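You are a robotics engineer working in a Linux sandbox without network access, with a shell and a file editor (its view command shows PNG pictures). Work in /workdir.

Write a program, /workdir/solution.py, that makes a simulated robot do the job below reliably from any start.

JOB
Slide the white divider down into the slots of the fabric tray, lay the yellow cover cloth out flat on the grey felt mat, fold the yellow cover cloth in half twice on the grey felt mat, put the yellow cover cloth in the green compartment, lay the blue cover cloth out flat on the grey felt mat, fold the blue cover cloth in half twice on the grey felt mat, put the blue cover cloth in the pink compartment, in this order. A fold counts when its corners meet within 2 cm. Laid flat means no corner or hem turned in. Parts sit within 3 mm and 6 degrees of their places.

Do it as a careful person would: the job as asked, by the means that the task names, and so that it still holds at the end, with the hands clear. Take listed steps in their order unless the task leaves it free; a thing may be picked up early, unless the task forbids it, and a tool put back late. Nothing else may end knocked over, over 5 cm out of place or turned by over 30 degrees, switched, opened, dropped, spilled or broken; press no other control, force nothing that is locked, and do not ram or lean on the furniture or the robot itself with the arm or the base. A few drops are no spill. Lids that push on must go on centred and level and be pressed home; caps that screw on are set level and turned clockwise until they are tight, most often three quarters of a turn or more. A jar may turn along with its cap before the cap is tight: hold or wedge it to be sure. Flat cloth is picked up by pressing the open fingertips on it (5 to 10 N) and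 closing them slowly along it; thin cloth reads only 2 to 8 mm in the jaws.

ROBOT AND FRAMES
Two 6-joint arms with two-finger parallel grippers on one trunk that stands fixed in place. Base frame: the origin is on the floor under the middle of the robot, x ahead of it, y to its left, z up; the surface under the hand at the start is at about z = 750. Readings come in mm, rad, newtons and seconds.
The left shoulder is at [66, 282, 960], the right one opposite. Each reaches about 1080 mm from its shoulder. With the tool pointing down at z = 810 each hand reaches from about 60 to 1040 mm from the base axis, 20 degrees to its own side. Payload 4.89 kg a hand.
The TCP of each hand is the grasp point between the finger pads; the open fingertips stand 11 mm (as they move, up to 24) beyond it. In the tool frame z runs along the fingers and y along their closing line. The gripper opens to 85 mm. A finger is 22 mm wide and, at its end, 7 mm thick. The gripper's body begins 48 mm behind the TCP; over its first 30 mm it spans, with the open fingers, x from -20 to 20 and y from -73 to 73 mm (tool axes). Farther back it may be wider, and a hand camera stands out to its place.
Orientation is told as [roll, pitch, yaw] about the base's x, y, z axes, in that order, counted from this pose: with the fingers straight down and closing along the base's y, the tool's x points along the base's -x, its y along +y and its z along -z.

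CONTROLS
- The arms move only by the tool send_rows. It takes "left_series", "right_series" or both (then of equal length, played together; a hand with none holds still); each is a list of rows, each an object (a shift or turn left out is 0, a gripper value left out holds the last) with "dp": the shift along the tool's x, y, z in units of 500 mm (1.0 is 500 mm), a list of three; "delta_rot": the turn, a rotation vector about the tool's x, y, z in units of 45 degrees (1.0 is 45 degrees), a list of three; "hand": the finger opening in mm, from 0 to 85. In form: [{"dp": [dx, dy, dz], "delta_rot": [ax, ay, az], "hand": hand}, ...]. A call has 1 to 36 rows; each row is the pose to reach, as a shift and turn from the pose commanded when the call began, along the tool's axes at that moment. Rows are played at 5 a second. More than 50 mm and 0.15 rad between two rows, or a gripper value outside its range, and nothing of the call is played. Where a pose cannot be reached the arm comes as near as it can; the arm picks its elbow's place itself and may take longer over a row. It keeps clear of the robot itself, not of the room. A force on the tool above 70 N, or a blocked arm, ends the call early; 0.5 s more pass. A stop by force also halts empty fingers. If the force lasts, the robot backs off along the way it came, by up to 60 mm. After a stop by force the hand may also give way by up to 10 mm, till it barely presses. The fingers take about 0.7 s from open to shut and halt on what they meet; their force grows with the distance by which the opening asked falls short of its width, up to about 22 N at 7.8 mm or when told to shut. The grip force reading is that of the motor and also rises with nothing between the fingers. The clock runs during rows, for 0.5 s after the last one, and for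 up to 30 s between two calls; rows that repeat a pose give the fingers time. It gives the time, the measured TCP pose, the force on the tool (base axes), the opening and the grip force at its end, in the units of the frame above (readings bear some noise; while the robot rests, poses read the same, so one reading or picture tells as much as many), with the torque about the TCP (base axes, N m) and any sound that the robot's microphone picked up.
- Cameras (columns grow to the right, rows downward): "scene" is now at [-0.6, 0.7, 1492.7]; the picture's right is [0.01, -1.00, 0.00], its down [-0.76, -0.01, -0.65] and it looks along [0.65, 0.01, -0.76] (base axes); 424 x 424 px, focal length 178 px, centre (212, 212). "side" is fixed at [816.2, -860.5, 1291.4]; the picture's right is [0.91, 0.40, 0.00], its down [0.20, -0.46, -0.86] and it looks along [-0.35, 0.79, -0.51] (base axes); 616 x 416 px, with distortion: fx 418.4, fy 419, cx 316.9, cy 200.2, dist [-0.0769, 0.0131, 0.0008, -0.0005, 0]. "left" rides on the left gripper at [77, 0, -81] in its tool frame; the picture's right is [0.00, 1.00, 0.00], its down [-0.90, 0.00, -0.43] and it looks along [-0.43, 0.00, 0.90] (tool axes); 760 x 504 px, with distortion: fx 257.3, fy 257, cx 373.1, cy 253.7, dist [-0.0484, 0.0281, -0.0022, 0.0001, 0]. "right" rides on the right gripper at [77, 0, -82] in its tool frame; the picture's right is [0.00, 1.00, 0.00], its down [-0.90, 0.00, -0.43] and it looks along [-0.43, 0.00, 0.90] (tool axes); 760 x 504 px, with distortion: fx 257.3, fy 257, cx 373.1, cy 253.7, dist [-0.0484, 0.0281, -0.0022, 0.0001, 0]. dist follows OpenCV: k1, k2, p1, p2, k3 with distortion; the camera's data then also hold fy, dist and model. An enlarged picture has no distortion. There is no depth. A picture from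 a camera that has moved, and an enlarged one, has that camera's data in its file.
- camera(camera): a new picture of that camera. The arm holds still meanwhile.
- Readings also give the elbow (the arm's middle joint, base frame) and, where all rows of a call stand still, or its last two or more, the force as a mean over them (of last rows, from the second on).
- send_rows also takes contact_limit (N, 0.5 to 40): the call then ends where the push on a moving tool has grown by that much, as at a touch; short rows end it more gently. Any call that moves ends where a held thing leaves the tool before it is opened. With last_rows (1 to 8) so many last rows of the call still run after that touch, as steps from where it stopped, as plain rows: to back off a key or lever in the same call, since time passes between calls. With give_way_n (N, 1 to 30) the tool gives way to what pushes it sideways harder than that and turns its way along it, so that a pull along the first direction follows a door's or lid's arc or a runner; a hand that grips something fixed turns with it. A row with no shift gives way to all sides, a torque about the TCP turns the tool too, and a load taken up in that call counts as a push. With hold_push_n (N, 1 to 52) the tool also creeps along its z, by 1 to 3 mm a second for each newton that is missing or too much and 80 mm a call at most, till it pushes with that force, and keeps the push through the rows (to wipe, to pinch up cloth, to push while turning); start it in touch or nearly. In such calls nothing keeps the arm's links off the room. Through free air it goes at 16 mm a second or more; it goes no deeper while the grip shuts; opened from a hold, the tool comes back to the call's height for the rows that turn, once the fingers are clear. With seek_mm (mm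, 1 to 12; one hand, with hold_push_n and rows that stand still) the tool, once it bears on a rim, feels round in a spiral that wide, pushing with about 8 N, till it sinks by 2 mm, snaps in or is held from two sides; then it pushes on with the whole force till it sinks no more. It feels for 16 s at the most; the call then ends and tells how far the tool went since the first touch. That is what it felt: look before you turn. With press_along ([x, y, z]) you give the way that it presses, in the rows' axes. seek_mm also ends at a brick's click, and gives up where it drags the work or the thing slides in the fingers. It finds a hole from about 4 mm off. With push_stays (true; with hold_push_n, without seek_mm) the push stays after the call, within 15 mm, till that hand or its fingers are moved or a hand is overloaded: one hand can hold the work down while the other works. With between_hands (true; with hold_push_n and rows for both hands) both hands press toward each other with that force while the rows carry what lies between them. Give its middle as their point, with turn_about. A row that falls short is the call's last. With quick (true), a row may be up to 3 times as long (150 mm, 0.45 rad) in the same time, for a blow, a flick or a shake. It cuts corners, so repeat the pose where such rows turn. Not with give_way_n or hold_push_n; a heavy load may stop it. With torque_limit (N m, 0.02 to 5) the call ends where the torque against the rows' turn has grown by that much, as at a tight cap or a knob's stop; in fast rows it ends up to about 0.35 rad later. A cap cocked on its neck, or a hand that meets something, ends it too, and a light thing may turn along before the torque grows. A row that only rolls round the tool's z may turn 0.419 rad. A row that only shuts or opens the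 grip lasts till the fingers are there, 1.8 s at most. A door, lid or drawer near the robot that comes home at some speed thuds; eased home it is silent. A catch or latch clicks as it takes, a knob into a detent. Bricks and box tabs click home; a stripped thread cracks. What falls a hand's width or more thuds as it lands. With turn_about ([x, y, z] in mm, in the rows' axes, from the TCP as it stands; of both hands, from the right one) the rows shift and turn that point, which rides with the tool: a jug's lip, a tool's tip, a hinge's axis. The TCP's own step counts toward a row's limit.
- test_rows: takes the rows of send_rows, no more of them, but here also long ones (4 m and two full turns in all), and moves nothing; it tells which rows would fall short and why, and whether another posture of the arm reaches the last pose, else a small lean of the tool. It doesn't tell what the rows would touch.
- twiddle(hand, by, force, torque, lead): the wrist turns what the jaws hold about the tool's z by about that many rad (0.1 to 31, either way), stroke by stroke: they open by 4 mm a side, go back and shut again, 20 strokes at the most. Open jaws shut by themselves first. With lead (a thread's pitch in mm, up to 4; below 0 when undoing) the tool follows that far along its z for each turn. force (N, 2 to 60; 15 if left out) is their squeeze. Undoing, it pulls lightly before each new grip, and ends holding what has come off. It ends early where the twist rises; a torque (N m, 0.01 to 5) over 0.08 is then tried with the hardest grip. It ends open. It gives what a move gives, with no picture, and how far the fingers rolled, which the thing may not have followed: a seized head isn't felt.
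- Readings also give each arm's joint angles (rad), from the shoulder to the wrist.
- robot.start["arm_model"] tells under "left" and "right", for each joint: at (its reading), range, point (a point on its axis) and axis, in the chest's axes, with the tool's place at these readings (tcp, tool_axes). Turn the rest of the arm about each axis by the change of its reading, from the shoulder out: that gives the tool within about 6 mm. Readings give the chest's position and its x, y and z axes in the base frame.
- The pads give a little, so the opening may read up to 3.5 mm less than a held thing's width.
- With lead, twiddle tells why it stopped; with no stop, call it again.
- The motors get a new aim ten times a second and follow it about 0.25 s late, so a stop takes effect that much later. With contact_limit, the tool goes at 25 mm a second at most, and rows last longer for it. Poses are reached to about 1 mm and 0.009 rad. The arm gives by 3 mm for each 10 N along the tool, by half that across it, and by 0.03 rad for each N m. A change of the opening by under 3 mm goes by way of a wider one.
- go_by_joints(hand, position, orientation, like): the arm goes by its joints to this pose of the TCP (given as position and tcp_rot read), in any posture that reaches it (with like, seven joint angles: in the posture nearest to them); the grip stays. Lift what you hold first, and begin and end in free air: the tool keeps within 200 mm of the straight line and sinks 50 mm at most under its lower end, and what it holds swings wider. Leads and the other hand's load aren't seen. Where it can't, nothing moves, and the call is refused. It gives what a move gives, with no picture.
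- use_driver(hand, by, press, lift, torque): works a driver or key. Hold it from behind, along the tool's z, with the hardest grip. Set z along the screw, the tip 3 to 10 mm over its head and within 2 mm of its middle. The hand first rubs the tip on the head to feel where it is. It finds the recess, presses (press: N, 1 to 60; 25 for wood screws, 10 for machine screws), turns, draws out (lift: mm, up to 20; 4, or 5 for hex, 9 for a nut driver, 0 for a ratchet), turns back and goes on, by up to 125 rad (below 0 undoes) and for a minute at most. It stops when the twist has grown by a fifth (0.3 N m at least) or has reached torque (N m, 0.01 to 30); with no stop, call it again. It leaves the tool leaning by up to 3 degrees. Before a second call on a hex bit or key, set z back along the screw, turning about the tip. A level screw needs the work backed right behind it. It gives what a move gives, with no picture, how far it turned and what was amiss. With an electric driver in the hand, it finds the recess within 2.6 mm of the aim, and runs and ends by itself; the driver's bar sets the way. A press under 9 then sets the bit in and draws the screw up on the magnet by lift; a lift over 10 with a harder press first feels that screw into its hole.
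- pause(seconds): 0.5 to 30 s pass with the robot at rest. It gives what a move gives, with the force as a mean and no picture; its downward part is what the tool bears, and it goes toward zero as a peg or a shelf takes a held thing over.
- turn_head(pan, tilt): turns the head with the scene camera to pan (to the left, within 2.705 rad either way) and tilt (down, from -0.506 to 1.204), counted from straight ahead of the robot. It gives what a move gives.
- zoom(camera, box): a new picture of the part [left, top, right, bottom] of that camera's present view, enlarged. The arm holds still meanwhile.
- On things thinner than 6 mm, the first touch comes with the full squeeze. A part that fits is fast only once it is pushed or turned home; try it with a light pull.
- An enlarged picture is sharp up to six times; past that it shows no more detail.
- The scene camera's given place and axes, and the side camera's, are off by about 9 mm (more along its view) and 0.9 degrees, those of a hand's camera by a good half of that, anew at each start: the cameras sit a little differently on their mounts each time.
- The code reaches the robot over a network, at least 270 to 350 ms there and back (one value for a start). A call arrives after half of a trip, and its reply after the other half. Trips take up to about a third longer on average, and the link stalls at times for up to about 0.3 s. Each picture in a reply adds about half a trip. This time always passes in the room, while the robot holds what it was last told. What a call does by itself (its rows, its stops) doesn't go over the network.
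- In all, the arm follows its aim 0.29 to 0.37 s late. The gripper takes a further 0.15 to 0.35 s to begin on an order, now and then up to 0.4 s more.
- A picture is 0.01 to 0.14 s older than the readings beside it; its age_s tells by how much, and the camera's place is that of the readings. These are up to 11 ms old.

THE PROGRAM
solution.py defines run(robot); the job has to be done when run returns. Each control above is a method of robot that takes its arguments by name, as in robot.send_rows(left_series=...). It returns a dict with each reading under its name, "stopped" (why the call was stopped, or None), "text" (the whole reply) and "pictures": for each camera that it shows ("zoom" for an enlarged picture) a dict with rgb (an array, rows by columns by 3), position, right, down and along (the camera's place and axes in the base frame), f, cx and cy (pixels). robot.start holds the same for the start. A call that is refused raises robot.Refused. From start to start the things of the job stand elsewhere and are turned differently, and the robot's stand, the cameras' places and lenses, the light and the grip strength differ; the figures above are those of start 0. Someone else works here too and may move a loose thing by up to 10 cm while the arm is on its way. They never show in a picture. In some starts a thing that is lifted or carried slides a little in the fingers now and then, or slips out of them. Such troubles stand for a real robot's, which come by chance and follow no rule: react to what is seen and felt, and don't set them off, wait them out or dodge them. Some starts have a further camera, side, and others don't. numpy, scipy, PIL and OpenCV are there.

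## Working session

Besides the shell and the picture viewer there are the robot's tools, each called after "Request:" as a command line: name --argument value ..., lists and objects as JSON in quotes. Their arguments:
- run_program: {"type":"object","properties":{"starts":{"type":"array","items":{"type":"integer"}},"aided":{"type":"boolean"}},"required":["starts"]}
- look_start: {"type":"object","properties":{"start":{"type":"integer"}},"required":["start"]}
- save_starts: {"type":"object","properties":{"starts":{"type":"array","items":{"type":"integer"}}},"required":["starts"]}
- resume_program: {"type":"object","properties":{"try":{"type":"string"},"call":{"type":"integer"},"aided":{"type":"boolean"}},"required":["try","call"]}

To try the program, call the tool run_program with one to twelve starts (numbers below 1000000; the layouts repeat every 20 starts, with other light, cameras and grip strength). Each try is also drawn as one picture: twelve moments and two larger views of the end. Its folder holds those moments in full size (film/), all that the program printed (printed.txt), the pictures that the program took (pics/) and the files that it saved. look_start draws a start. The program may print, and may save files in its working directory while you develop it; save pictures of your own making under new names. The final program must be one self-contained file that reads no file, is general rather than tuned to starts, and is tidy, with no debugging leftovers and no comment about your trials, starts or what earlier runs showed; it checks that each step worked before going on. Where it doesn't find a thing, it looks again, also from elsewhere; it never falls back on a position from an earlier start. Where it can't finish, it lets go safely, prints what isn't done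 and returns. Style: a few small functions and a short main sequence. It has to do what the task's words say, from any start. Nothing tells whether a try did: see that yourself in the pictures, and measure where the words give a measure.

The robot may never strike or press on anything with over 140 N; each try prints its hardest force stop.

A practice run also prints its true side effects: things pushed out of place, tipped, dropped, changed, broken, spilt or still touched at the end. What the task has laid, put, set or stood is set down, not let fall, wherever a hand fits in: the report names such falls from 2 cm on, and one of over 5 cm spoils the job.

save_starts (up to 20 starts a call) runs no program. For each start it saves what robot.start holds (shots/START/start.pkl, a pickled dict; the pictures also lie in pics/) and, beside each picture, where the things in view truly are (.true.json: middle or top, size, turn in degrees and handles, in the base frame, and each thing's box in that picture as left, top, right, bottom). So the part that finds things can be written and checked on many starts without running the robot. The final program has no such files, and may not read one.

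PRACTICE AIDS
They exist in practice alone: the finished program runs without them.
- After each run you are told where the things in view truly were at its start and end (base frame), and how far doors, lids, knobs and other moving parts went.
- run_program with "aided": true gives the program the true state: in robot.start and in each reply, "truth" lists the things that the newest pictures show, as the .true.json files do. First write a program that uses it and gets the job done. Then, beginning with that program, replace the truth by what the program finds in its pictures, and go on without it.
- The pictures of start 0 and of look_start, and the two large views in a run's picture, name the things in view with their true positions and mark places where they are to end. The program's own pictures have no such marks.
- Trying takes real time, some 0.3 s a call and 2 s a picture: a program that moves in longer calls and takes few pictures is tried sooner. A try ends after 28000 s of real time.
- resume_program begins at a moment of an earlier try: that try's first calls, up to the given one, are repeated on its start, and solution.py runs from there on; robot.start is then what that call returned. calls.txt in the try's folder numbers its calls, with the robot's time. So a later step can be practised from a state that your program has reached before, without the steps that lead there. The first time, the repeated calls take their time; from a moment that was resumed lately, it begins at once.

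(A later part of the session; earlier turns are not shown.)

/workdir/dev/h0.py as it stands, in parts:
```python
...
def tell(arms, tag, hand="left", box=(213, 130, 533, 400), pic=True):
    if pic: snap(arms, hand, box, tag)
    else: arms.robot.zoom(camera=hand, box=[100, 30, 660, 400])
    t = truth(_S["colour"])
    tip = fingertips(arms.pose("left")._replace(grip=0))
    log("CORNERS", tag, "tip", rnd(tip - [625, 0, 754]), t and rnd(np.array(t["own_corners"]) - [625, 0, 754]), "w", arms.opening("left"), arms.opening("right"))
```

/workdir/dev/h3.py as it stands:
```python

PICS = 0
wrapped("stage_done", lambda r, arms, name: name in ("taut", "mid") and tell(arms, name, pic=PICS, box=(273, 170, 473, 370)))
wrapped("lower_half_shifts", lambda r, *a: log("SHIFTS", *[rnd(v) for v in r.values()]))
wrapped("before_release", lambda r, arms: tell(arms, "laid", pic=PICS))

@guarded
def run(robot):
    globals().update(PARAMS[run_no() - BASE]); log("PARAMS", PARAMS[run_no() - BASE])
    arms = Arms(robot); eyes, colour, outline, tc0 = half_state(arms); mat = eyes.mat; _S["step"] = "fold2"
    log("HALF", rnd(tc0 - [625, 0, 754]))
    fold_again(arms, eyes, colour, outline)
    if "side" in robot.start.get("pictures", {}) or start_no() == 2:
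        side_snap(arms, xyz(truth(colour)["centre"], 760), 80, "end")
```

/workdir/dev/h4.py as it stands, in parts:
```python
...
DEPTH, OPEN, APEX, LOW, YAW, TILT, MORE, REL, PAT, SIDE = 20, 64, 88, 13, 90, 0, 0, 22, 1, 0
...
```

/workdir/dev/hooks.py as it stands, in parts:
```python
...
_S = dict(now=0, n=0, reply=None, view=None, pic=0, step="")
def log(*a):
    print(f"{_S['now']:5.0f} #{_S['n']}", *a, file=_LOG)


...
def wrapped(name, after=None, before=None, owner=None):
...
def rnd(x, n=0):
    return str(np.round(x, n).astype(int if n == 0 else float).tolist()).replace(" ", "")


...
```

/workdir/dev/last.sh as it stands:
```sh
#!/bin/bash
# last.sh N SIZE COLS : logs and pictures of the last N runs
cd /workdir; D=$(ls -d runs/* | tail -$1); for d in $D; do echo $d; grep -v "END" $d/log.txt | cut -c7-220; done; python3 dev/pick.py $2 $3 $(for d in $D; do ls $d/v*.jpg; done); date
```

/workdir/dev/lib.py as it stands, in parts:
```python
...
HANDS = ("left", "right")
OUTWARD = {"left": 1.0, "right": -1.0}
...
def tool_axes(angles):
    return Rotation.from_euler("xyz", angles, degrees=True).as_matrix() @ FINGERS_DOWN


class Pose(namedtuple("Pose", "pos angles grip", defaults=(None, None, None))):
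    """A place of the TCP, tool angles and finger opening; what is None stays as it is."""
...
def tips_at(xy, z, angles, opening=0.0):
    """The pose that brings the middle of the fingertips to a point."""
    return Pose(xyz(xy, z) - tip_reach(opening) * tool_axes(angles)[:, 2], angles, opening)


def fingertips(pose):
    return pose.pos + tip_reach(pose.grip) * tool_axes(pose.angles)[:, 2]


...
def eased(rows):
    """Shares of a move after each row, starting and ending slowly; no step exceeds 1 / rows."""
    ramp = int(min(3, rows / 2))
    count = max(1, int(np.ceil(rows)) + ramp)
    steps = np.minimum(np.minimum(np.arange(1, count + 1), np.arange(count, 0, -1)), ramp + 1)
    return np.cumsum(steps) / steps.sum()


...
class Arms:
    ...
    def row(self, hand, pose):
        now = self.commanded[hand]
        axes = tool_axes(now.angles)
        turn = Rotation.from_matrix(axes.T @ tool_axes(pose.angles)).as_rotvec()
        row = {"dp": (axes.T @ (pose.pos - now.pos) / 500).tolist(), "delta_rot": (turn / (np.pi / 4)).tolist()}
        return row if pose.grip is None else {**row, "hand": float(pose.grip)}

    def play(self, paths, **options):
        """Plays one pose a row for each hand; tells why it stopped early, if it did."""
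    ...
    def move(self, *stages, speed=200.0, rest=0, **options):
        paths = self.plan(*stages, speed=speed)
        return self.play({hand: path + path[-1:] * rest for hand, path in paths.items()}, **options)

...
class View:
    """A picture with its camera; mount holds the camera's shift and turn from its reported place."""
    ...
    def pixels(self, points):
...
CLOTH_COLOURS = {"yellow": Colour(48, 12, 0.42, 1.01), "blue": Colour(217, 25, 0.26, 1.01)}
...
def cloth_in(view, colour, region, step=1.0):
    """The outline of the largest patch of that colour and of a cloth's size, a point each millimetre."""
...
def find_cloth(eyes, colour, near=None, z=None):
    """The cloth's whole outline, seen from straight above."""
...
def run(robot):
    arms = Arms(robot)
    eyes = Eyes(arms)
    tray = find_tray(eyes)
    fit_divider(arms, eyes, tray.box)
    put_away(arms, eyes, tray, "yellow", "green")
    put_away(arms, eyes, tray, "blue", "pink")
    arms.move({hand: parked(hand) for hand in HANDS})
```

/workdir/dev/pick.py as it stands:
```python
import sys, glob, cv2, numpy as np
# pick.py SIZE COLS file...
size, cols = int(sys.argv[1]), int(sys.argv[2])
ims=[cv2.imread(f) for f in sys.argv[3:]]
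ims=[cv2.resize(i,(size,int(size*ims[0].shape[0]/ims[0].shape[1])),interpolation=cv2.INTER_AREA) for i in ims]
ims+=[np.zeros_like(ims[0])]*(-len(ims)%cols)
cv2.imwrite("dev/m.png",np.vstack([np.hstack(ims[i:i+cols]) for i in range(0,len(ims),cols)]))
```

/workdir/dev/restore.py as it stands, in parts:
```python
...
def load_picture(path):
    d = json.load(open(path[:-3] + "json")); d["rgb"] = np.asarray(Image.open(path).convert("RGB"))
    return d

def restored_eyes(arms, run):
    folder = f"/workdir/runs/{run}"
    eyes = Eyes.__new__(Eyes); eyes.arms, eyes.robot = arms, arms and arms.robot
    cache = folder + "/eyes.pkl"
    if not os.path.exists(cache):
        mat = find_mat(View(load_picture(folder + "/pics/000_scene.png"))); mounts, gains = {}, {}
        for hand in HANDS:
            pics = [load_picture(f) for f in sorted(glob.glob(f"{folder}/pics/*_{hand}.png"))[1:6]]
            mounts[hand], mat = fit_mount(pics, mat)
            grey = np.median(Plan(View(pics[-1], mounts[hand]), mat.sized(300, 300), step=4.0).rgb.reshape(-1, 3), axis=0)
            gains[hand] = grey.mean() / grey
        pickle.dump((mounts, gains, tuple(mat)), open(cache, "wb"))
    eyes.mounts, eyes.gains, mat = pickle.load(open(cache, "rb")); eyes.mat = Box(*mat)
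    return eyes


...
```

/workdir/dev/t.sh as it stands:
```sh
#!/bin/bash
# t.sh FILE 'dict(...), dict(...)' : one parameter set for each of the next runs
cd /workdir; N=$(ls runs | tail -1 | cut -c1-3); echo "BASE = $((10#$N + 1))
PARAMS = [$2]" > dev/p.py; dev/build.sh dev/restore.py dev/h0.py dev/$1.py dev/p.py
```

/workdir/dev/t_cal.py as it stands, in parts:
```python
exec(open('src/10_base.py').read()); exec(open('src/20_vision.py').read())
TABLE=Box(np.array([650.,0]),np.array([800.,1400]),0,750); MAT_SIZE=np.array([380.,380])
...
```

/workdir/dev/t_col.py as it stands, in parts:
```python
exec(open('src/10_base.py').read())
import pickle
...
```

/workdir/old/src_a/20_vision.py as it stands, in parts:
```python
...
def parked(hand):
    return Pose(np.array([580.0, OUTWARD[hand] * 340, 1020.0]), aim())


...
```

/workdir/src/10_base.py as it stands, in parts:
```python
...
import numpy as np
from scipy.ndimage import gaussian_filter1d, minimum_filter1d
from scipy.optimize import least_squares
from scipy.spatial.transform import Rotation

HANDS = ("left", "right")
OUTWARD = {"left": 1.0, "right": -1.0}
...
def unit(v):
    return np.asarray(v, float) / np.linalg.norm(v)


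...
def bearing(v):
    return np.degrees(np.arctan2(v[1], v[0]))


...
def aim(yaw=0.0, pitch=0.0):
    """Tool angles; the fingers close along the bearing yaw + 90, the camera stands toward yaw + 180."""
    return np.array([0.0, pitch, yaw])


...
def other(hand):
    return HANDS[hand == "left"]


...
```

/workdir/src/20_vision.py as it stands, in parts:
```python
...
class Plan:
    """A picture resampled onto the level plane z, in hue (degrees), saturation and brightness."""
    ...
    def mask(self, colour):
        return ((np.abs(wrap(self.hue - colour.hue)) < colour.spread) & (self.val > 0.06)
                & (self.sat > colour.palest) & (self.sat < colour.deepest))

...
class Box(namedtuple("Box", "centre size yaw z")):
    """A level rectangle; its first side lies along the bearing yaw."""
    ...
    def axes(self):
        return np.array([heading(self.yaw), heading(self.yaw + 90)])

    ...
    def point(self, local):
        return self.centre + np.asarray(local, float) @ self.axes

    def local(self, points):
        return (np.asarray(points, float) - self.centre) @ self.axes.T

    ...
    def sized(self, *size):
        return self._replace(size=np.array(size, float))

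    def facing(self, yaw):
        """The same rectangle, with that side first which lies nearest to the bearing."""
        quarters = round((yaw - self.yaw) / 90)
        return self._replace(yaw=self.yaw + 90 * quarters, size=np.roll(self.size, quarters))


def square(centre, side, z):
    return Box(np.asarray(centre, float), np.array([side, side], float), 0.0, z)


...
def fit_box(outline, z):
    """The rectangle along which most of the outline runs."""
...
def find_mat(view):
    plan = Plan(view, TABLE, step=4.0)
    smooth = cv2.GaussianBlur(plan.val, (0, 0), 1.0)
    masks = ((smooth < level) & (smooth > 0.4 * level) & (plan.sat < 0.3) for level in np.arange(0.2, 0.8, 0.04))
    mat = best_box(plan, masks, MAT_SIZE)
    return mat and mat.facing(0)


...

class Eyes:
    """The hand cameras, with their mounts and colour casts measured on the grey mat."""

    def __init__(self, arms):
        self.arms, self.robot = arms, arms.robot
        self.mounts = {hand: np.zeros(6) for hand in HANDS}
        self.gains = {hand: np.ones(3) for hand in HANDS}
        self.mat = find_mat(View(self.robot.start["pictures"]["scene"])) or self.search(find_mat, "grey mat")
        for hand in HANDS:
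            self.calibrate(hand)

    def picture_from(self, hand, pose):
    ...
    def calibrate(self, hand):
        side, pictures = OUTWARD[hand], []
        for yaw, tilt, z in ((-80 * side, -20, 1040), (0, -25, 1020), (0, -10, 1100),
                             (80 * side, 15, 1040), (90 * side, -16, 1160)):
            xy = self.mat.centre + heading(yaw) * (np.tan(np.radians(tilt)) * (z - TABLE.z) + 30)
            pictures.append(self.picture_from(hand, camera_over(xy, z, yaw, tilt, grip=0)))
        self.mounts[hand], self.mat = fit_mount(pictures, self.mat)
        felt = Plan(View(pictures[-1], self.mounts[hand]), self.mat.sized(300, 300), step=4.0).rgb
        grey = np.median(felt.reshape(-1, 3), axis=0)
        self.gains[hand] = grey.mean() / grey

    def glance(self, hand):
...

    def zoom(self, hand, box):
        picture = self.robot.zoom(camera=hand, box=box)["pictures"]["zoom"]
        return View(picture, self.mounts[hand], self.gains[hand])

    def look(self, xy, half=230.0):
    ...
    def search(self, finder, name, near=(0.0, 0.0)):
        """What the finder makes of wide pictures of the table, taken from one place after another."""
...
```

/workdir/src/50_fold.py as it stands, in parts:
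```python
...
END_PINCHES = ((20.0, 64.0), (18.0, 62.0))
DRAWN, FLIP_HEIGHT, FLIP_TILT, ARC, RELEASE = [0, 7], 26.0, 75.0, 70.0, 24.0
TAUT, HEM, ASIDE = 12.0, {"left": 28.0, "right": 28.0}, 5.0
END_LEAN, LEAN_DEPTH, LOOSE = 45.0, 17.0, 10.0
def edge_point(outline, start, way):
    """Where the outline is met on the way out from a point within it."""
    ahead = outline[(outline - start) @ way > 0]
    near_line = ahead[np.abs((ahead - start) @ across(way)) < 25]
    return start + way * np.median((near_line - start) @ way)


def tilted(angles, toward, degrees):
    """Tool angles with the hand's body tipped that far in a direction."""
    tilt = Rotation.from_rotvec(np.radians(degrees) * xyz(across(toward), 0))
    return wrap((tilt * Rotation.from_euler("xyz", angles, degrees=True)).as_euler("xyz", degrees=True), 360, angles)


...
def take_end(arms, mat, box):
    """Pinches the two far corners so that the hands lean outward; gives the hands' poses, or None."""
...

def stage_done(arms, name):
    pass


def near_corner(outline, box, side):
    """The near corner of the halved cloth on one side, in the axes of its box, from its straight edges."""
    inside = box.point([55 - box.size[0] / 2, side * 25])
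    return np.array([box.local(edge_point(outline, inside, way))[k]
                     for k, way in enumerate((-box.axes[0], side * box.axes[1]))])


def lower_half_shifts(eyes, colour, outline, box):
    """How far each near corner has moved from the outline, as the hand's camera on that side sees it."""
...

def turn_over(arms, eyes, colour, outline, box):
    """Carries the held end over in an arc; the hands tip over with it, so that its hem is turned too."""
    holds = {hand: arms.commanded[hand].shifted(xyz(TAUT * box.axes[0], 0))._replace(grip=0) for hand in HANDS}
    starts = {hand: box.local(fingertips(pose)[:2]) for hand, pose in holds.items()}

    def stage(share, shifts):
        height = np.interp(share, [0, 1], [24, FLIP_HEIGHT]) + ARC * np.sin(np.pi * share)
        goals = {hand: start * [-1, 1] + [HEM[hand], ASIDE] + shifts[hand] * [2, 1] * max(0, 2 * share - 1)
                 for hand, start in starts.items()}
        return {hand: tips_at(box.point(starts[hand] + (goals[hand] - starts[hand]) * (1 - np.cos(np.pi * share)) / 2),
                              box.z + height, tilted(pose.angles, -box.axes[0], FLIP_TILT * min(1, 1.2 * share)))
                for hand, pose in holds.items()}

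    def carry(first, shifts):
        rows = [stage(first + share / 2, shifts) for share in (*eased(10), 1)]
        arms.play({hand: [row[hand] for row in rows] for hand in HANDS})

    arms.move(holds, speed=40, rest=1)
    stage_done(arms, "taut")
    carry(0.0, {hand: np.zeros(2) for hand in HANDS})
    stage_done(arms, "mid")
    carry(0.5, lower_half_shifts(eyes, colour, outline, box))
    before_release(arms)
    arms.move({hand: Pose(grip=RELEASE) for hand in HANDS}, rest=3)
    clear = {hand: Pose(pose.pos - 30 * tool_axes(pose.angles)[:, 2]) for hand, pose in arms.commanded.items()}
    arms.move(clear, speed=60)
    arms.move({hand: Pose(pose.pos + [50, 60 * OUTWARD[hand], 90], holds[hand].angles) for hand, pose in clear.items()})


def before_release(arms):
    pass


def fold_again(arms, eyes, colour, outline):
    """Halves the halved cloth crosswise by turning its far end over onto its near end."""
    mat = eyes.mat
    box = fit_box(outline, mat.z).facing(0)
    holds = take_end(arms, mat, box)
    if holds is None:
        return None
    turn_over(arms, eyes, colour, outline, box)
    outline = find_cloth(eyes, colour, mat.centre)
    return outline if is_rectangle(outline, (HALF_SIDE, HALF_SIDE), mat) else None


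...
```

```bash
cd /workdir; dev/last.sh 2 380 4
```

```text
runs/086_start10
#0 PARAMS {'PICS': 1}
#0 HALF [[139,14,6],[-135,14,7],[-134,8,7],[141,13,6]]
#7 PINCH fold2 True l[751,1]y-135o64 w3.5 g25
#13 PINCH fold2 True r[752,-104]y135o64 w3.1 g4
#14 CORNERS pinched tip [126,1,0] [[132,9,9],[-129,14,7],[-129,10,6],[133,9,8]] w 3.5 3.1
#15 !! stopped in row 27 (right hand): the held thing left the tool; the commanded pose is now the measured one w=3.3,0.0
#16 CORNERS laid tip [-115,1,14] [[-121,7,23],[-131,14,3],[-130,10,2],[-121,8,16]] w 3.3 0.0
#20 SEEN v3 yellow after fold2 A=0.19 box[140,105] around[143,113] short[2,2,4,2] dent-3 | open 0.2 top 797 SPREAD 33 flat31 [[6,-5,17],[-13,4,6],[-12,0,5],[18,0,16]]
#26 SEEN v4 yellow after fold2 A=0.20 box[141,105] around[155,119] short[1,4,4,2] dent-3 | open 0.21 top 807 SPREAD 27 flat27 [[8,8,5],[-10,-5,7],[-9,-10,5],[11,8,9]]
runs/087_start2
#0 PARAMS {'PICS': 1}
#0 HALF [[-137,12,14],[-137,10,4],[140,11,4],[138,14,3]]
#6 PINCH fold2 True l[750,1]y-135o64 w3.0 g9
#12 PINCH fold2 True r[750,-102]y135o64 w3.5 g21
#13 CORNERS pinched tip [125,1,0] [[-133,-3,14],[-134,-2,6],[122,-1,19],[124,1,20]] w 3.0 3.5
#15 CORNERS laid tip [-124,2,9] [[-138,-4,4],[-135,-2,1],[-122,0,27],[-120,-2,29]] w 3.0 3.5
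#19 SEEN v3 yellow after fold2 A=0.25 box[151,139] around[159,146] short[0,4,40,13] dent-36 | open 0.24 top 790 SPREAD 49 flat46 [[14,0,7],[19,2,5],[-7,5,21],[-26,-6,24]]
#25 SEEN v4 yellow after fold2 A=0.26 box[156,140] around[162,146] short[0,7,33,11] dent-33 | open 0.26 top 801 SPREAD 55 flat54 [[19,0,5],[23,1,5],[-11,5,6],[-31,-6,9]]
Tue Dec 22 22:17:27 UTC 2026
```

View /workdir/dev/m.png

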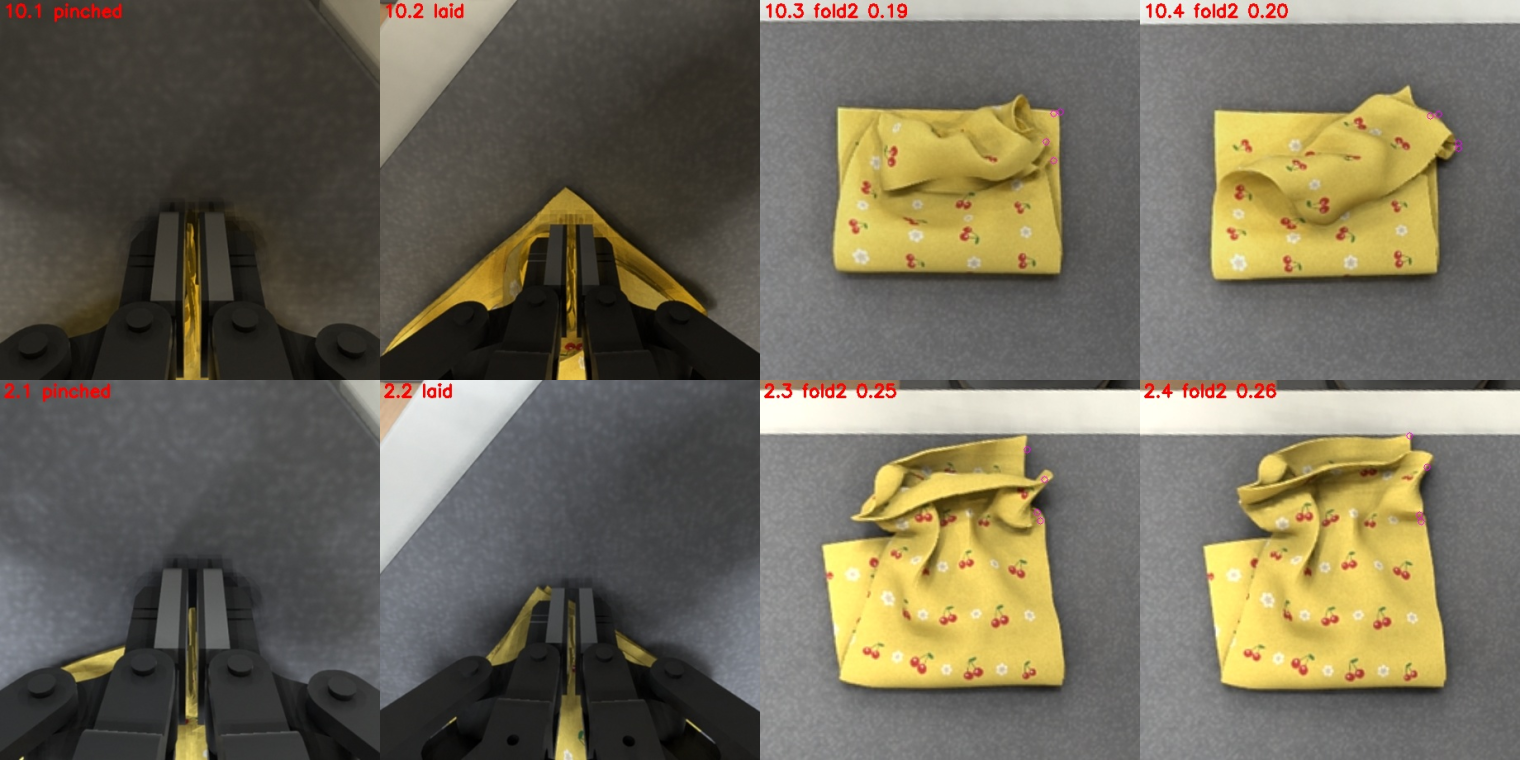

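```bash
cd /workdir; python3 - <<'E'
s=open('src/20_vision.py').read()
s=s.replace('''class Eyes:
    """The hand cameras, with their mounts and colour casts measured on the grey mat."""
''','''def grey_gains(view, mat):
    """The factors on red, green and blue that make the felt look grey."""
    grey = np.median(Plan(view, mat.sized(300, 300), step=4.0).rgb.reshape(-1, 3), axis=0)
    return grey.mean() / grey


class Eyes:
    """The cameras, with their mounts and colour casts measured on the grey mat."""
''')
s=s.replace('''        self.mounts = {hand: np.zeros(6) for hand in HANDS}
        self.gains = {hand: np.ones(3) for hand in HANDS}
        self.mat = find_mat(View(self.robot.start["pictures"]["scene"])) or self.search(find_mat, "grey mat")
        for hand in HANDS:
            self.calibrate(hand)
''','''        self.mounts = {camera: np.zeros(6) for camera in (*HANDS, "scene")}
        self.gains = {camera: np.ones(3) for camera in self.mounts}
        self.scene = View(self.robot.start["pictures"]["scene"])
        self.mat = find_mat(self.scene) or self.search(find_mat, "grey mat")
        for hand in HANDS:
            self.calibrate(hand)
        self.gains["scene"] = grey_gains(self.scene, self.mat)
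''')
s=s.replace('''        felt = Plan(View(pictures[-1], self.mounts[hand]), self.mat.sized(300, 300), step=4.0).rgb
        grey = np.median(felt.reshape(-1, 3), axis=0)
        self.gains[hand] = grey.mean() / grey
''','''        self.gains[hand] = grey_gains(View(pictures[-1], self.mounts[hand]), self.mat)
''')
s=s.replace('''    def zoom(self, hand, box):
        picture = self.robot.zoom(camera=hand, box=box)["pictures"]["zoom"]
        return View(picture, self.mounts[hand], self.gains[hand])
''','''    def zoom(self, camera, box):
        picture = self.robot.zoom(camera=camera, box=box)["pictures"]["zoom"]
        return View(picture, self.mounts[camera], self.gains[camera])

    def from_head(self, region):
        """An enlarged picture of a region of the table, taken by the head."""
        at = self.scene.pixels(np.c_[region.corners, np.full(4, region.z)])
        return self.zoom("scene", np.r_[at.min(0), at.max(0) + 1].astype(int).tolist())
''')
open('src/20_vision.py','w').write(s)

s=open('dev/restore.py').read()
s=s.replace("eyes.mat = Box(*mat)\n","eyes.mat = Box(*mat)\n    eyes.scene = View(load_picture(folder + \"/pics/000_scene.png\")); eyes.mounts[\"scene\"] = np.zeros(6); eyes.gains[\"scene\"] = grey_gains(eyes.scene, eyes.mat)\n")
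open('dev/restore.py','w').write(s)

s=open('src/50_fold.py').read()
a=s.index('def turn_over('); b=s.index('def before_release')
s=s[:a]+'''def ends_from_head(eyes, colour, box):
    """The near and the far end of the cloth on each hand's side, along its box, as the head sees them."""
    region = box.sized(*box.size + 110)
    seen = cloth_in(eyes.from_head(region), colour, region._replace(z=box.z + 4))
    return {hand: np.array([box.local(edge_point(seen, box.point([-20, 30 * OUTWARD[hand]]), way * box.axes[0]))[0]
                            for way in (-1, 1)]) for hand in HANDS}


def turn_over(arms, eyes, colour, outline, box, ends):
    """Carries the held end over, tipping the hands with it, and draws it on until the fold lies half way."""
    holds = {hand: arms.commanded[hand]._replace(grip=0) for hand in HANDS}
    starts = {hand: box.local(fingertips(pose)[:2]) for hand, pose in holds.items()}

    def stage(places, height, tilt):
        return {hand: tips_at(box.point(places[hand]), box.z + height, tilted(pose.angles, -box.axes[0], tilt))
                for hand, pose in holds.items()}

    def carry(sources, goals, heights, tilts):
        rows = [stage({hand: (1 - t) * sources[hand] + t * goals[hand] for hand in HANDS},
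                      np.interp(t, [0, 0.5, 1], heights), np.interp(t, [0, 1], tilts)) for t in (*eased(9), 1)]
        arms.play({hand: [row[hand] for row in rows] for hand in HANDS})

    tops = {hand: np.array([15, start[1]]) for hand, start in starts.items()}
    carry(starts, tops, (16, 0.8 * ARC, ARC), (0, 0.6 * FLIP_TILT))
    stage_done(arms, "mid")
    shifts = lower_half_shifts(eyes, colour, outline, box)
    places = {hand: np.array([PAUSE - box.size[0] / 2, starts[hand][1] + ASIDE]) + shifts[hand] for hand in HANDS}
    carry(tops, places, (ARC, (ARC + FLIP_HEIGHT) / 2, FLIP_HEIGHT), (0.6 * FLIP_TILT, FLIP_TILT))
    for _ in range(3):
        folds = ends_from_head(eyes, colour, box)
        excess = {hand: folds[hand][1] - ends[hand].mean() - shifts[hand][0] - FOLD_BULGE for hand in HANDS}
        stage_done(arms, "pause", excess)
        if max(excess.values()) < 2.5:
            break
        places = {hand: places[hand] - [np.clip(1.8 * excess[hand], 0, 45), 0] for hand in HANDS}
        arms.move(stage(places, FLIP_HEIGHT, FLIP_TILT), speed=50, rest=1)
    before_release(arms)
    arms.move({hand: Pose(grip=RELEASE) for hand in HANDS}, rest=3)
    clear = {hand: Pose(pose.pos - 30 * tool_axes(pose.angles)[:, 2]) for hand, pose in arms.commanded.items()}
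    arms.move(clear, speed=60)
    arms.move({hand: Pose(pose.pos + [50, 60 * OUTWARD[hand], 90], holds[hand].angles) for hand, pose in clear.items()})


'''+s[b:]
s=s.replace("def stage_done(arms, name):","def stage_done(arms, name, *more):")
s=s.replace("    holds = take_end(arms, mat, box)\n","    arms.move({hand: parked(hand) for hand in HANDS})\n    ends = ends_from_head(eyes, colour, box)\n    holds = take_end(arms, mat, box)\n")
s=s.replace("turn_over(arms, eyes, colour, outline, box)\n","turn_over(arms, eyes, colour, outline, box, ends)\n")
s=s.replace('TAUT, HEM, ASIDE = 12.0, {"left": 28.0, "right": 28.0}, 5.0','PAUSE, FOLD_BULGE, ASIDE = 62.0, 3.0, 5.0')
s=s.replace("= [0, 7], 26.0, 75.0, 70.0, 24.0","= [0, 7], 24.0, 75.0, 75.0, 24.0")
open('src/50_fold.py','w').write(s)
s=open('dev/h3.py').read()
s=s.replace('lambda r, arms, name: name in ("taut", "mid") and tell(arms, name, pic=PICS, box=(273, 170, 473, 370))','lambda r, arms, name, *more: more and log("EXCESS", rnd(list(more[0].values()), 1))')
s=s.replace('wrapped("before_release"','wrapped("ends_from_head", lambda r, eyes, colour, box: (log("HEAD", *[rnd(v, 1) for v in r.values()]), picture(_S["view"], box.sized(380, 380), "head")))\nwrapped("before_release"')
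open('dev/h3.py','w').write(s)
E
dev/t.sh h3 'dict(), dict(), dict()'
```

```text
(no output)
```

Request:
resume_program --try "059_start10" --call 93 --aided true

```text
start 10: the program ran to its end; ended at 306 s after 27 calls; force stops 0; side effects: none; picture: runs/088_start10/film.png
truly, at the start (base frame, mm): white divider middle [629.0, -497.0, 779.0], turned 21.0 degrees; yellow cover cloth middle [556.0, 307.0, 767.0], its own corners [[517.0, 301.0, 752.0], [540.0, 397.0, 751.0], [505.0, 247.0, 774.0], [600.0, 181.0, 751.0]], 27% lying open; grey felt mat top [625.0, -15.0, 754.0], turned -90.0 degrees; green compartment top [723.0, -315.0, 757.0], turned -90.0 degrees; blue cover cloth middle [750.0, 308.0, 766.0], its own corners [[645.0, 335.0, 751.0], [712.0, 268.0, 751.0], [785.0, 182.0, 751.0], [804.0, 389.0, 751.0]], 35% lying open; pink compartment top [544.0, -315.0, 757.0], turned -90.0 degrees; fabric tray middle [633.0, -315.0, 770.0], turned -90.0 degrees; slotted stand middle [629.0, -497.0, 760.0], turned -69.0 degrees; light switch rocker middle [1036.0, 200.0, 1143.0], turned to 7.0 degrees (shut -7.0, open 7.0)
truly, at the end (base frame, mm): white divider middle [629.0, -497.0, 779.0], turned 21.0 degrees; yellow cover cloth middle [574.0, -45.0, 759.0], its own corners [[514.0, 24.0, 776.0], [507.0, 15.0, 757.0], [507.0, 10.0, 756.0], [518.0, 25.0, 774.0]], 27% lying open; grey felt mat top [625.0, -15.0, 754.0], turned -90.0 degrees; green compartment top [723.0, -315.0, 757.0], turned -90.0 degrees; blue cover cloth middle [750.0, 308.0, 766.0], its own corners [[645.0, 335.0, 751.0], [712.0, 268.0, 751.0], [785.0, 182.0, 751.0], [804.0, 389.0, 751.0]], 35% lying open; pink compartment top [544.0, -315.0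, 757.0], turned -90.0 degrees; fabric tray middle [633.0, -315.0, 770.0], turned -90.0 degrees
truly, parts that move: light switch rocker turns from -7 (shut) to 7 (open) degrees: 7 at the start, 7 to 7 on the way, 7 at the end
```

Request:
resume_program --try "049_start2" --call 133 --aided true

```text
start 2: the program ran to its end; ended at 420 s after 30 calls; force stops 0; side effects: none; picture: runs/089_start2/film.png
truly, at the start (base frame, mm): white divider middle [615.0, -475.0, 779.0], turned -13.0 degrees; yellow cover cloth middle [556.0, 307.0, 767.0], its own corners [[517.0, 301.0, 752.0], [540.0, 397.0, 751.0], [505.0, 247.0, 774.0], [600.0, 181.0, 751.0]], 27% lying open; grey felt mat top [625.0, -15.0, 754.0], turned -90.0 degrees; green compartment top [723.0, -315.0, 757.0], turned -90.0 degrees; blue cover cloth middle [750.0, 308.0, 766.0], its own corners [[645.0, 335.0, 751.0], [712.0, 268.0, 751.0], [785.0, 182.0, 751.0], [804.0, 389.0, 751.0]], 35% lying open; pink compartment top [544.0, -315.0, 757.0], turned -90.0 degrees; fabric tray middle [633.0, -315.0, 770.0], turned -90.0 degrees; slotted stand middle [615.0, -475.0, 760.0], turned -103.0 degrees; light switch rocker middle [1036.0, 200.0, 1143.0], turned to 7.0 degrees (shut -7.0, open 7.0)
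truly, at the end (base frame, mm): white divider middle [632.0, -315.0, 780.0], turned -90.0 degrees; yellow cover cloth middle [564.0, -42.0, 762.0], its own corners [[499.0, 18.0, 766.0], [498.0, 15.0, 758.0], [513.0, 16.0, 766.0], [506.0, 33.0, 778.0]], 26% lying open; grey felt mat top [625.0, -15.0, 754.0], turned -90.0 degrees; green compartment top [722.0, -315.0, 757.0], turned -90.0 degrees; blue cover cloth middle [750.0, 308.0, 766.0], its own corners [[645.0, 335.0, 751.0], [712.0, 268.0, 751.0], [785.0, 182.0, 751.0], [804.0, 389.0, 751.0]], 35% lying open; pink compartment top [543.0, -315.0, 757.0], turned -90.0 degrees; fabric tray middle [633.0, -315.0, 770.0], turned -90.0 degrees
truly, parts that move: light switch rocker turns from -7 (shut) to 7 (open) degrees: 7 at the start, 7 to 7 on the way, 7 at the end
```

```bash
cd /workdir; dev/last.sh 2 320 5
```

```text
runs/088_start10
#0 PARAMS {}
#0 HALF [[139,14,6],[-135,14,7],[-134,8,7],[141,13,6]]
#2 HEAD [-129.3,146.7] [-131.3,147.7]
#16 PINCH fold2 True r[757,-109]y-45o62 w3.2 g24
#19 SHIFTS [19,3] [22,4]
#21 HEAD [-111.3,31.2] [-111.0,23.7]
#21 EXCESS [0.3,-9.2]
#22 CORNERS laid tip [-57,5,18] [[-56,14,28],[-117,14,7],[-117,10,6],[-57,18,30]] w 2.6 3.2
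#27 SEEN v3 yellow after fold2 A=0.26 box[145,138] around[151,139] short[5,4,2,1] dent-3 | open 0.27 top 776 SPREAD 26 flat19 [[2,6,26],[-4,-4,7],[-4,-8,6],[6,6,24]]
#27 RESULT fold2 True
runs/089_start2
#0 PARAMS {}
#0 HALF [[-137,12,14],[-137,10,4],[140,11,4],[138,14,3]]
#2 HEAD [-139.1,140.3] [-138.1,140.4]
#16 PINCH fold2 True r[755,-107]y-45o62 w1.9 g21
#19 SHIFTS [10,3] [8,6]
#21 HEAD [-130.1,15.9] [-94.2,4.7]
#21 EXCESS [2.7,-7.0]
#23 HEAD [-130.1,14.7] [-96.0,4.3]
#23 EXCESS [1.4,-7.4]
#24 CORNERS laid tip [-69,5,19] [[-124,16,18],[-126,14,8],[-86,12,31],[-77,18,34]] w 2.8 1.9
#29 SEEN v4 yellow after fold2 A=0.26 box[149,134] around[154,139] short[0,0,9,6] dent-7 | open 0.26 top 787 SPREAD 28 flat20 [[-5,-2,16],[-6,-6,8],[9,-4,16],[2,12,28]]
#29 RESULT fold2 False
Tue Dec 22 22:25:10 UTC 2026
```

View /workdir/dev/m.png

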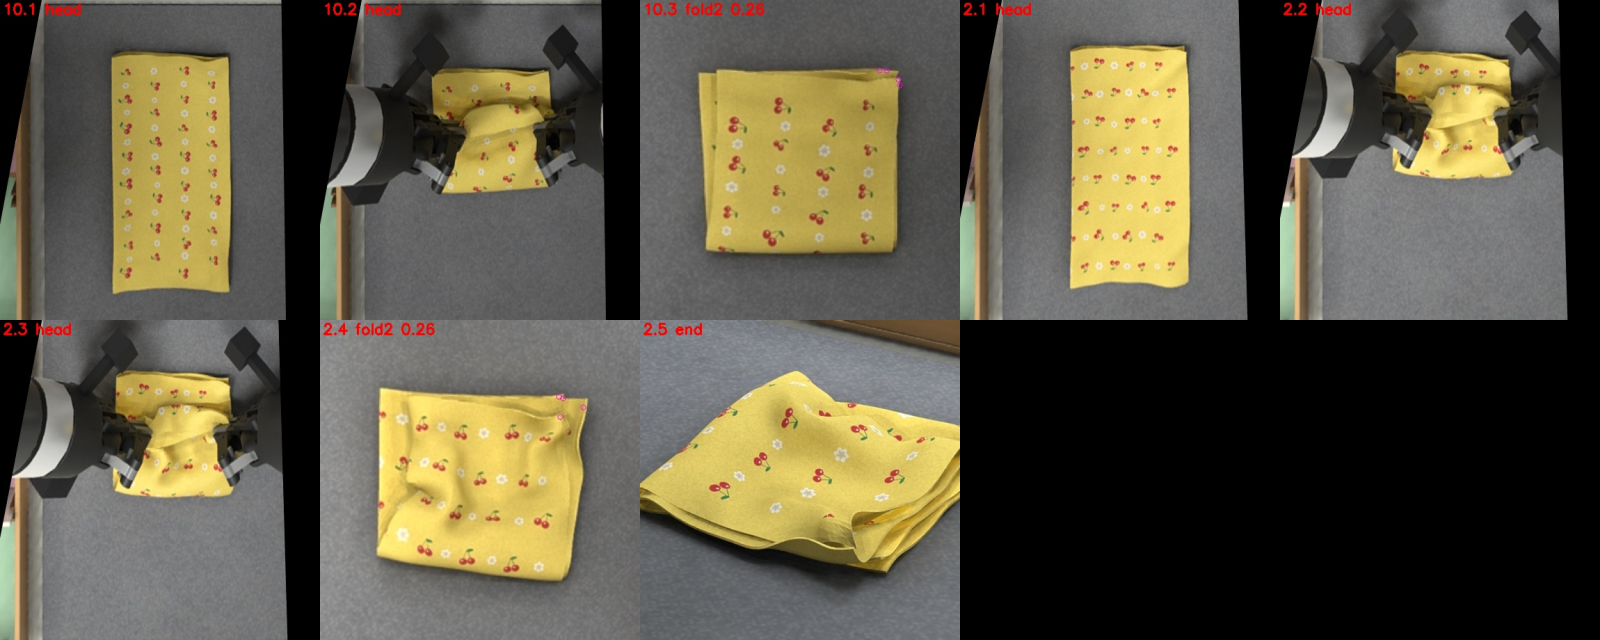

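```bash
cd /workdir; python3 - <<'E'
s=open('src/50_fold.py').read()
a=s.index('def near_corner('); b=s.index('def before_release')
s=s[:a]+'''def lower_lengths(eyes, colour, box):
    """How long the lower half is from its near end to the fold, on each hand's side, as the head sees it."""
    region = box.sized(*box.size + 110)._replace(z=box.z + 4)
    plan = Plan(eyes.from_head(region), region)
    cloth = binary_opening(plan.mask(CLOTH_COLOURS[colour]), iterations=2)
    x, y = np.moveaxis(box.local(plan.grid), -1, 0)
    lanes = cloth.any(0) & (np.abs(y[0]) < 42)
    lengths = (np.where(cloth, x, -np.inf).max(0) - np.where(cloth, x, np.inf).min(0))[lanes]
    slope, middle = siegelslopes(lengths, y[0, lanes])
    return {hand: middle + np.clip(slope, -0.2, 0.2) * 45 * OUTWARD[hand] for hand in HANDS}


def turn_over(arms, eyes, colour, box):
    """Carries the held end over, tipping the hands with it, and draws it on until the fold lies half way."""
    holds = {hand: arms.commanded[hand]._replace(grip=0) for hand in HANDS}
    starts = {hand: box.local(fingertips(pose)[:2]) for hand, pose in holds.items()}

    def stage(runs, height, tilt):
        return {hand: tips_at(box.point(starts[hand] + [-runs[hand], ASIDE * tilt / FLIP_TILT]), box.z + height,
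                              tilted(pose.angles, -box.axes[0], tilt)) for hand, pose in holds.items()}

    rows = [stage(dict.fromkeys(HANDS, share * FIRST_RUN), np.interp(share, [0, 0.45, 0.7, 1], [16, ARC, ARC, FLIP_HEIGHT]),
                  share * FLIP_TILT) for share in (*eased(14), 1)]
    arms.play({hand: [row[hand] for row in rows] for hand in HANDS})
    runs = dict.fromkeys(HANDS, FIRST_RUN)
    for _ in range(5):
        excess = {hand: length - box.size[0] / 2 - FOLD_BULGE for hand, length in lower_lengths(eyes, colour, box).items()}
        stage_done(arms, "pause", excess)
        if max(excess.values()) < 2 or sum(excess.values()) < 0:
            break
        common = 1.5 * np.mean(list(excess.values()))
        runs = {hand: runs[hand] + np.clip(0.5 * common + 0.75 * excess[hand], 0, 50) for hand in HANDS}
        arms.move(stage(runs, FLIP_HEIGHT, FLIP_TILT), speed=60, rest=1)
    before_release(arms)
    arms.move({hand: Pose(grip=RELEASE) for hand in HANDS}, rest=3)
    clear = {hand: Pose(pose.pos - 30 * tool_axes(pose.angles)[:, 2]) for hand, pose in arms.commanded.items()}
    arms.move(clear, speed=60)
    arms.move({hand: Pose(pose.pos + [50, 60 * OUTWARD[hand], 90], holds[hand].angles) for hand, pose in clear.items()})


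def pat(arms, mat, box):
    """Presses the four loose corners of the folded cloth down on each other."""
    tip, inward = box.point(box.size / 2 * [-1, 1]), unit([1, -1] @ box.axes)
    over, above, on = ({"left": tips_at(tip + depth * inward, mat.z + height, aim(bearing(inward)))}
                       for depth, height in ((30, 70), (28, 32), (14, 12)))
    arms.move({**over, "right": parked("right")})
    arms.move(above, on, speed=80)
    arms.play({"left": [on["left"]] * 7}, hold_push_n=PAT)
    arms.move(over)


'''+s[b:]
s=s.replace("    arms.move({hand: parked(hand) for hand in HANDS})\n    ends = ends_from_head(eyes, colour, box)\n","")
s=s.replace("turn_over(arms, eyes, colour, outline, box, ends)\n","turn_over(arms, eyes, colour, box)\n    pat(arms, mat, fit_box(find_cloth(eyes, colour, mat.centre), mat.z).facing(0))\n")
s=s.replace('PAUSE, FOLD_BULGE, ASIDE = 62.0, 3.0, 5.0','FIRST_RUN, FOLD_BULGE, ASIDE, PAT = 145.0, 0.0, 2.0, 8.0')
s=s.replace("= [0, 7], 24.0, 75.0, 75.0, 24.0","= [0, 7], 40.0, 78.0, 66.0, 24.0")
open('src/50_fold.py','w').write(s)
s=open('src/10_base.py').read()
s=s.replace("from scipy.ndimage import gaussian_filter1d","from scipy.ndimage import binary_opening, gaussian_filter1d").replace("from scipy.spatial.transform import Rotation\n","from scipy.spatial.transform import Rotation\nfrom scipy.stats import siegelslopes\n")
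open('src/10_base.py','w').write(s)
s=open('dev/h3.py').read()
import re
s="\n".join(l for l in s.split("\n") if "lower_half_shifts" not in l and "ends_from_head" not in l)
s=s.replace('wrapped("before_release", lambda r, arms: tell(arms, "laid", pic=PICS))','wrapped("before_release", lambda r, arms: (picture(_S["view"], square([580, -40], 260, 758), "head"), tell(arms, "laid", pic=PICS)))')
open('dev/h3.py','w').write(s)
E
dev/t.sh h3 'dict(), dict(), dict()'
```

```text
(no output)
```

Request:
resume_program --try "059_start10" --call 93 --aided true

```text
start 10: the program ran to its end; ended at 320 s after 34 calls; force stops 0; side effects: none; picture: runs/090_start10/film.png
truly, at the start (base frame, mm): white divider middle [629.0, -497.0, 779.0], turned 21.0 degrees; yellow cover cloth middle [556.0, 307.0, 767.0], its own corners [[517.0, 301.0, 752.0], [540.0, 397.0, 751.0], [505.0, 247.0, 774.0], [600.0, 181.0, 751.0]], 27% lying open; grey felt mat top [625.0, -15.0, 754.0], turned -90.0 degrees; green compartment top [723.0, -315.0, 757.0], turned -90.0 degrees; blue cover cloth middle [750.0, 308.0, 766.0], its own corners [[645.0, 335.0, 751.0], [712.0, 268.0, 751.0], [785.0, 182.0, 751.0], [804.0, 389.0, 751.0]], 35% lying open; pink compartment top [544.0, -315.0, 757.0], turned -90.0 degrees; fabric tray middle [633.0, -315.0, 770.0], turned -90.0 degrees; slotted stand middle [629.0, -497.0, 760.0], turned -69.0 degrees; light switch rocker middle [1036.0, 200.0, 1143.0], turned to 7.0 degrees (shut -7.0, open 7.0)
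truly, at the end (base frame, mm): white divider middle [629.0, -497.0, 779.0], turned 21.0 degrees; yellow cover cloth middle [558.0, -47.0, 760.0], its own corners [[488.0, 23.0, 764.0], [499.0, 17.0, 755.0], [496.0, 10.0, 755.0], [504.0, 30.0, 762.0]], 27% lying open; grey felt mat top [625.0, -15.0, 754.0], turned -90.0 degrees; green compartment top [723.0, -315.0, 757.0], turned -90.0 degrees; blue cover cloth middle [750.0, 308.0, 766.0], its own corners [[645.0, 335.0, 751.0], [712.0, 268.0, 751.0], [785.0, 182.0, 751.0], [804.0, 389.0, 751.0]], 35% lying open; pink compartment top [544.0, -315.0, 757.0], turned -90.0 degrees; fabric tray middle [633.0, -315.0, 770.0], turned -90.0 degrees
truly, parts that move: light switch rocker turns from -7 (shut) to 7 (open) degrees: 7 at the start, 7 to 7 on the way, 7 at the end
```

Request:
resume_program --try "049_start2" --call 133 --aided true

```text
start 2: the program ran to its end; ended at 431 s after 33 calls; force stops 0; side effects: none; picture: runs/091_start2/film.png
truly, at the start (base frame, mm): white divider middle [615.0, -475.0, 779.0], turned -13.0 degrees; yellow cover cloth middle [556.0, 307.0, 767.0], its own corners [[517.0, 301.0, 752.0], [540.0, 397.0, 751.0], [505.0, 247.0, 774.0], [600.0, 181.0, 751.0]], 27% lying open; grey felt mat top [625.0, -15.0, 754.0], turned -90.0 degrees; green compartment top [723.0, -315.0, 757.0], turned -90.0 degrees; blue cover cloth middle [750.0, 308.0, 766.0], its own corners [[645.0, 335.0, 751.0], [712.0, 268.0, 751.0], [785.0, 182.0, 751.0], [804.0, 389.0, 751.0]], 35% lying open; pink compartment top [544.0, -315.0, 757.0], turned -90.0 degrees; fabric tray middle [633.0, -315.0, 770.0], turned -90.0 degrees; slotted stand middle [615.0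, -475.0, 760.0], turned -103.0 degrees; light switch rocker middle [1036.0, 200.0, 1143.0], turned to 7.0 degrees (shut -7.0, open 7.0)
truly, at the end (base frame, mm): white divider middle [632.0, -315.0, 780.0], turned -90.0 degrees; yellow cover cloth middle [554.0, -53.0, 759.0], its own corners [[486.0, 6.0, 759.0], [488.0, 7.0, 756.0], [487.0, 9.0, 762.0], [487.0, 8.0, 761.0]], 26% lying open; grey felt mat top [625.0, -15.0, 754.0], turned -90.0 degrees; green compartment top [722.0, -315.0, 757.0], turned -90.0 degrees; blue cover cloth middle [750.0, 308.0, 766.0], its own corners [[645.0, 335.0, 751.0], [712.0, 268.0, 751.0], [785.0, 182.0, 751.0], [804.0, 389.0, 751.0]], 35% lying open; pink compartment top [543.0, -315.0, 757.0], turned -90.0 degrees; fabric tray middle [633.0, -315.0, 770.0], turned -90.0 degrees
truly, parts that move: light switch rocker turns from -7 (shut) to 7 (open) degrees: 7 at the start, 7 to 7 on the way, 7 at the end
```

```bash
cd /workdir; dev/last.sh 2 320 4
```

```text
runs/090_start10
#0 PARAMS {}
#0 HALF [[139,14,6],[-135,14,7],[-134,8,7],[141,13,6]]
#14 PINCH fold2 True r[757,-109]y-45o62 w2.3 g25
#16 EXCESS [29.7,24.7]
#18 EXCESS [5.7,5.7]
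#20 EXCESS [2.7,2.7]
#22 EXCESS [1.2,-0.6]
#23 CORNERS laid tip [-78,-2,40] [[-77,7,49],[-126,16,4],[-128,10,5],[-78,7,47]] w 3.1 2.3
#28 SEEN v2 yellow after fold2 A=0.26 box[145,140] around[152,147] short[1,9,5,4] dent-8 | open 0.26 top 778 SPREAD 29 flat20 [[-7,3,25],[0,-2,5],[-2,-9,5],[8,8,26]]
#34 SEEN v3 yellow after fold2 A=0.27 box[146,142] around[153,148] short[3,11,5,4] dent-10 | open 0.27 top 774 SPREAD 23 flat22 [[-9,3,14],[2,-3,5],[-1,-10,5],[7,10,12]]
#34 RESULT fold2 False
runs/091_start2
#0 PARAMS {}
#0 HALF [[-137,12,14],[-137,10,4],[140,11,4],[138,14,3]]
#12 PINCH fold2 True r[755,-107]y-45o62 w2.8 g20
#14 EXCESS [40.4,35.7]
#16 EXCESS [17.2,13.7]
#18 EXCESS [3.9,3.9]
#20 EXCESS [0.9,0.9]
#21 CORNERS laid tip [-104,0,39] [[-138,4,15],[-136,7,5],[-128,-5,39],[-134,1,28]] w 2.2 2.8
#26 SEEN v2 yellow after fold2 A=0.24 box[138,139] around[142,141] short[5,2,6,4] dent-25 | open 0.26 top 784 SPREAD 17 flat6 [[-1,0,14],[0,2,6],[0,-4,22],[0,2,17]]
#32 SEEN v3 yellow after fold2 A=0.25 box[140,140] around[143,142] short[2,4,3,4] dent-3 | open 0.26 top 780 SPREAD 6 flat3 [[-1,-2,9],[1,0,6],[0,2,12],[0,0,11]]
#32 RESULT fold2 True
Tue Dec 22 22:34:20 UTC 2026
```

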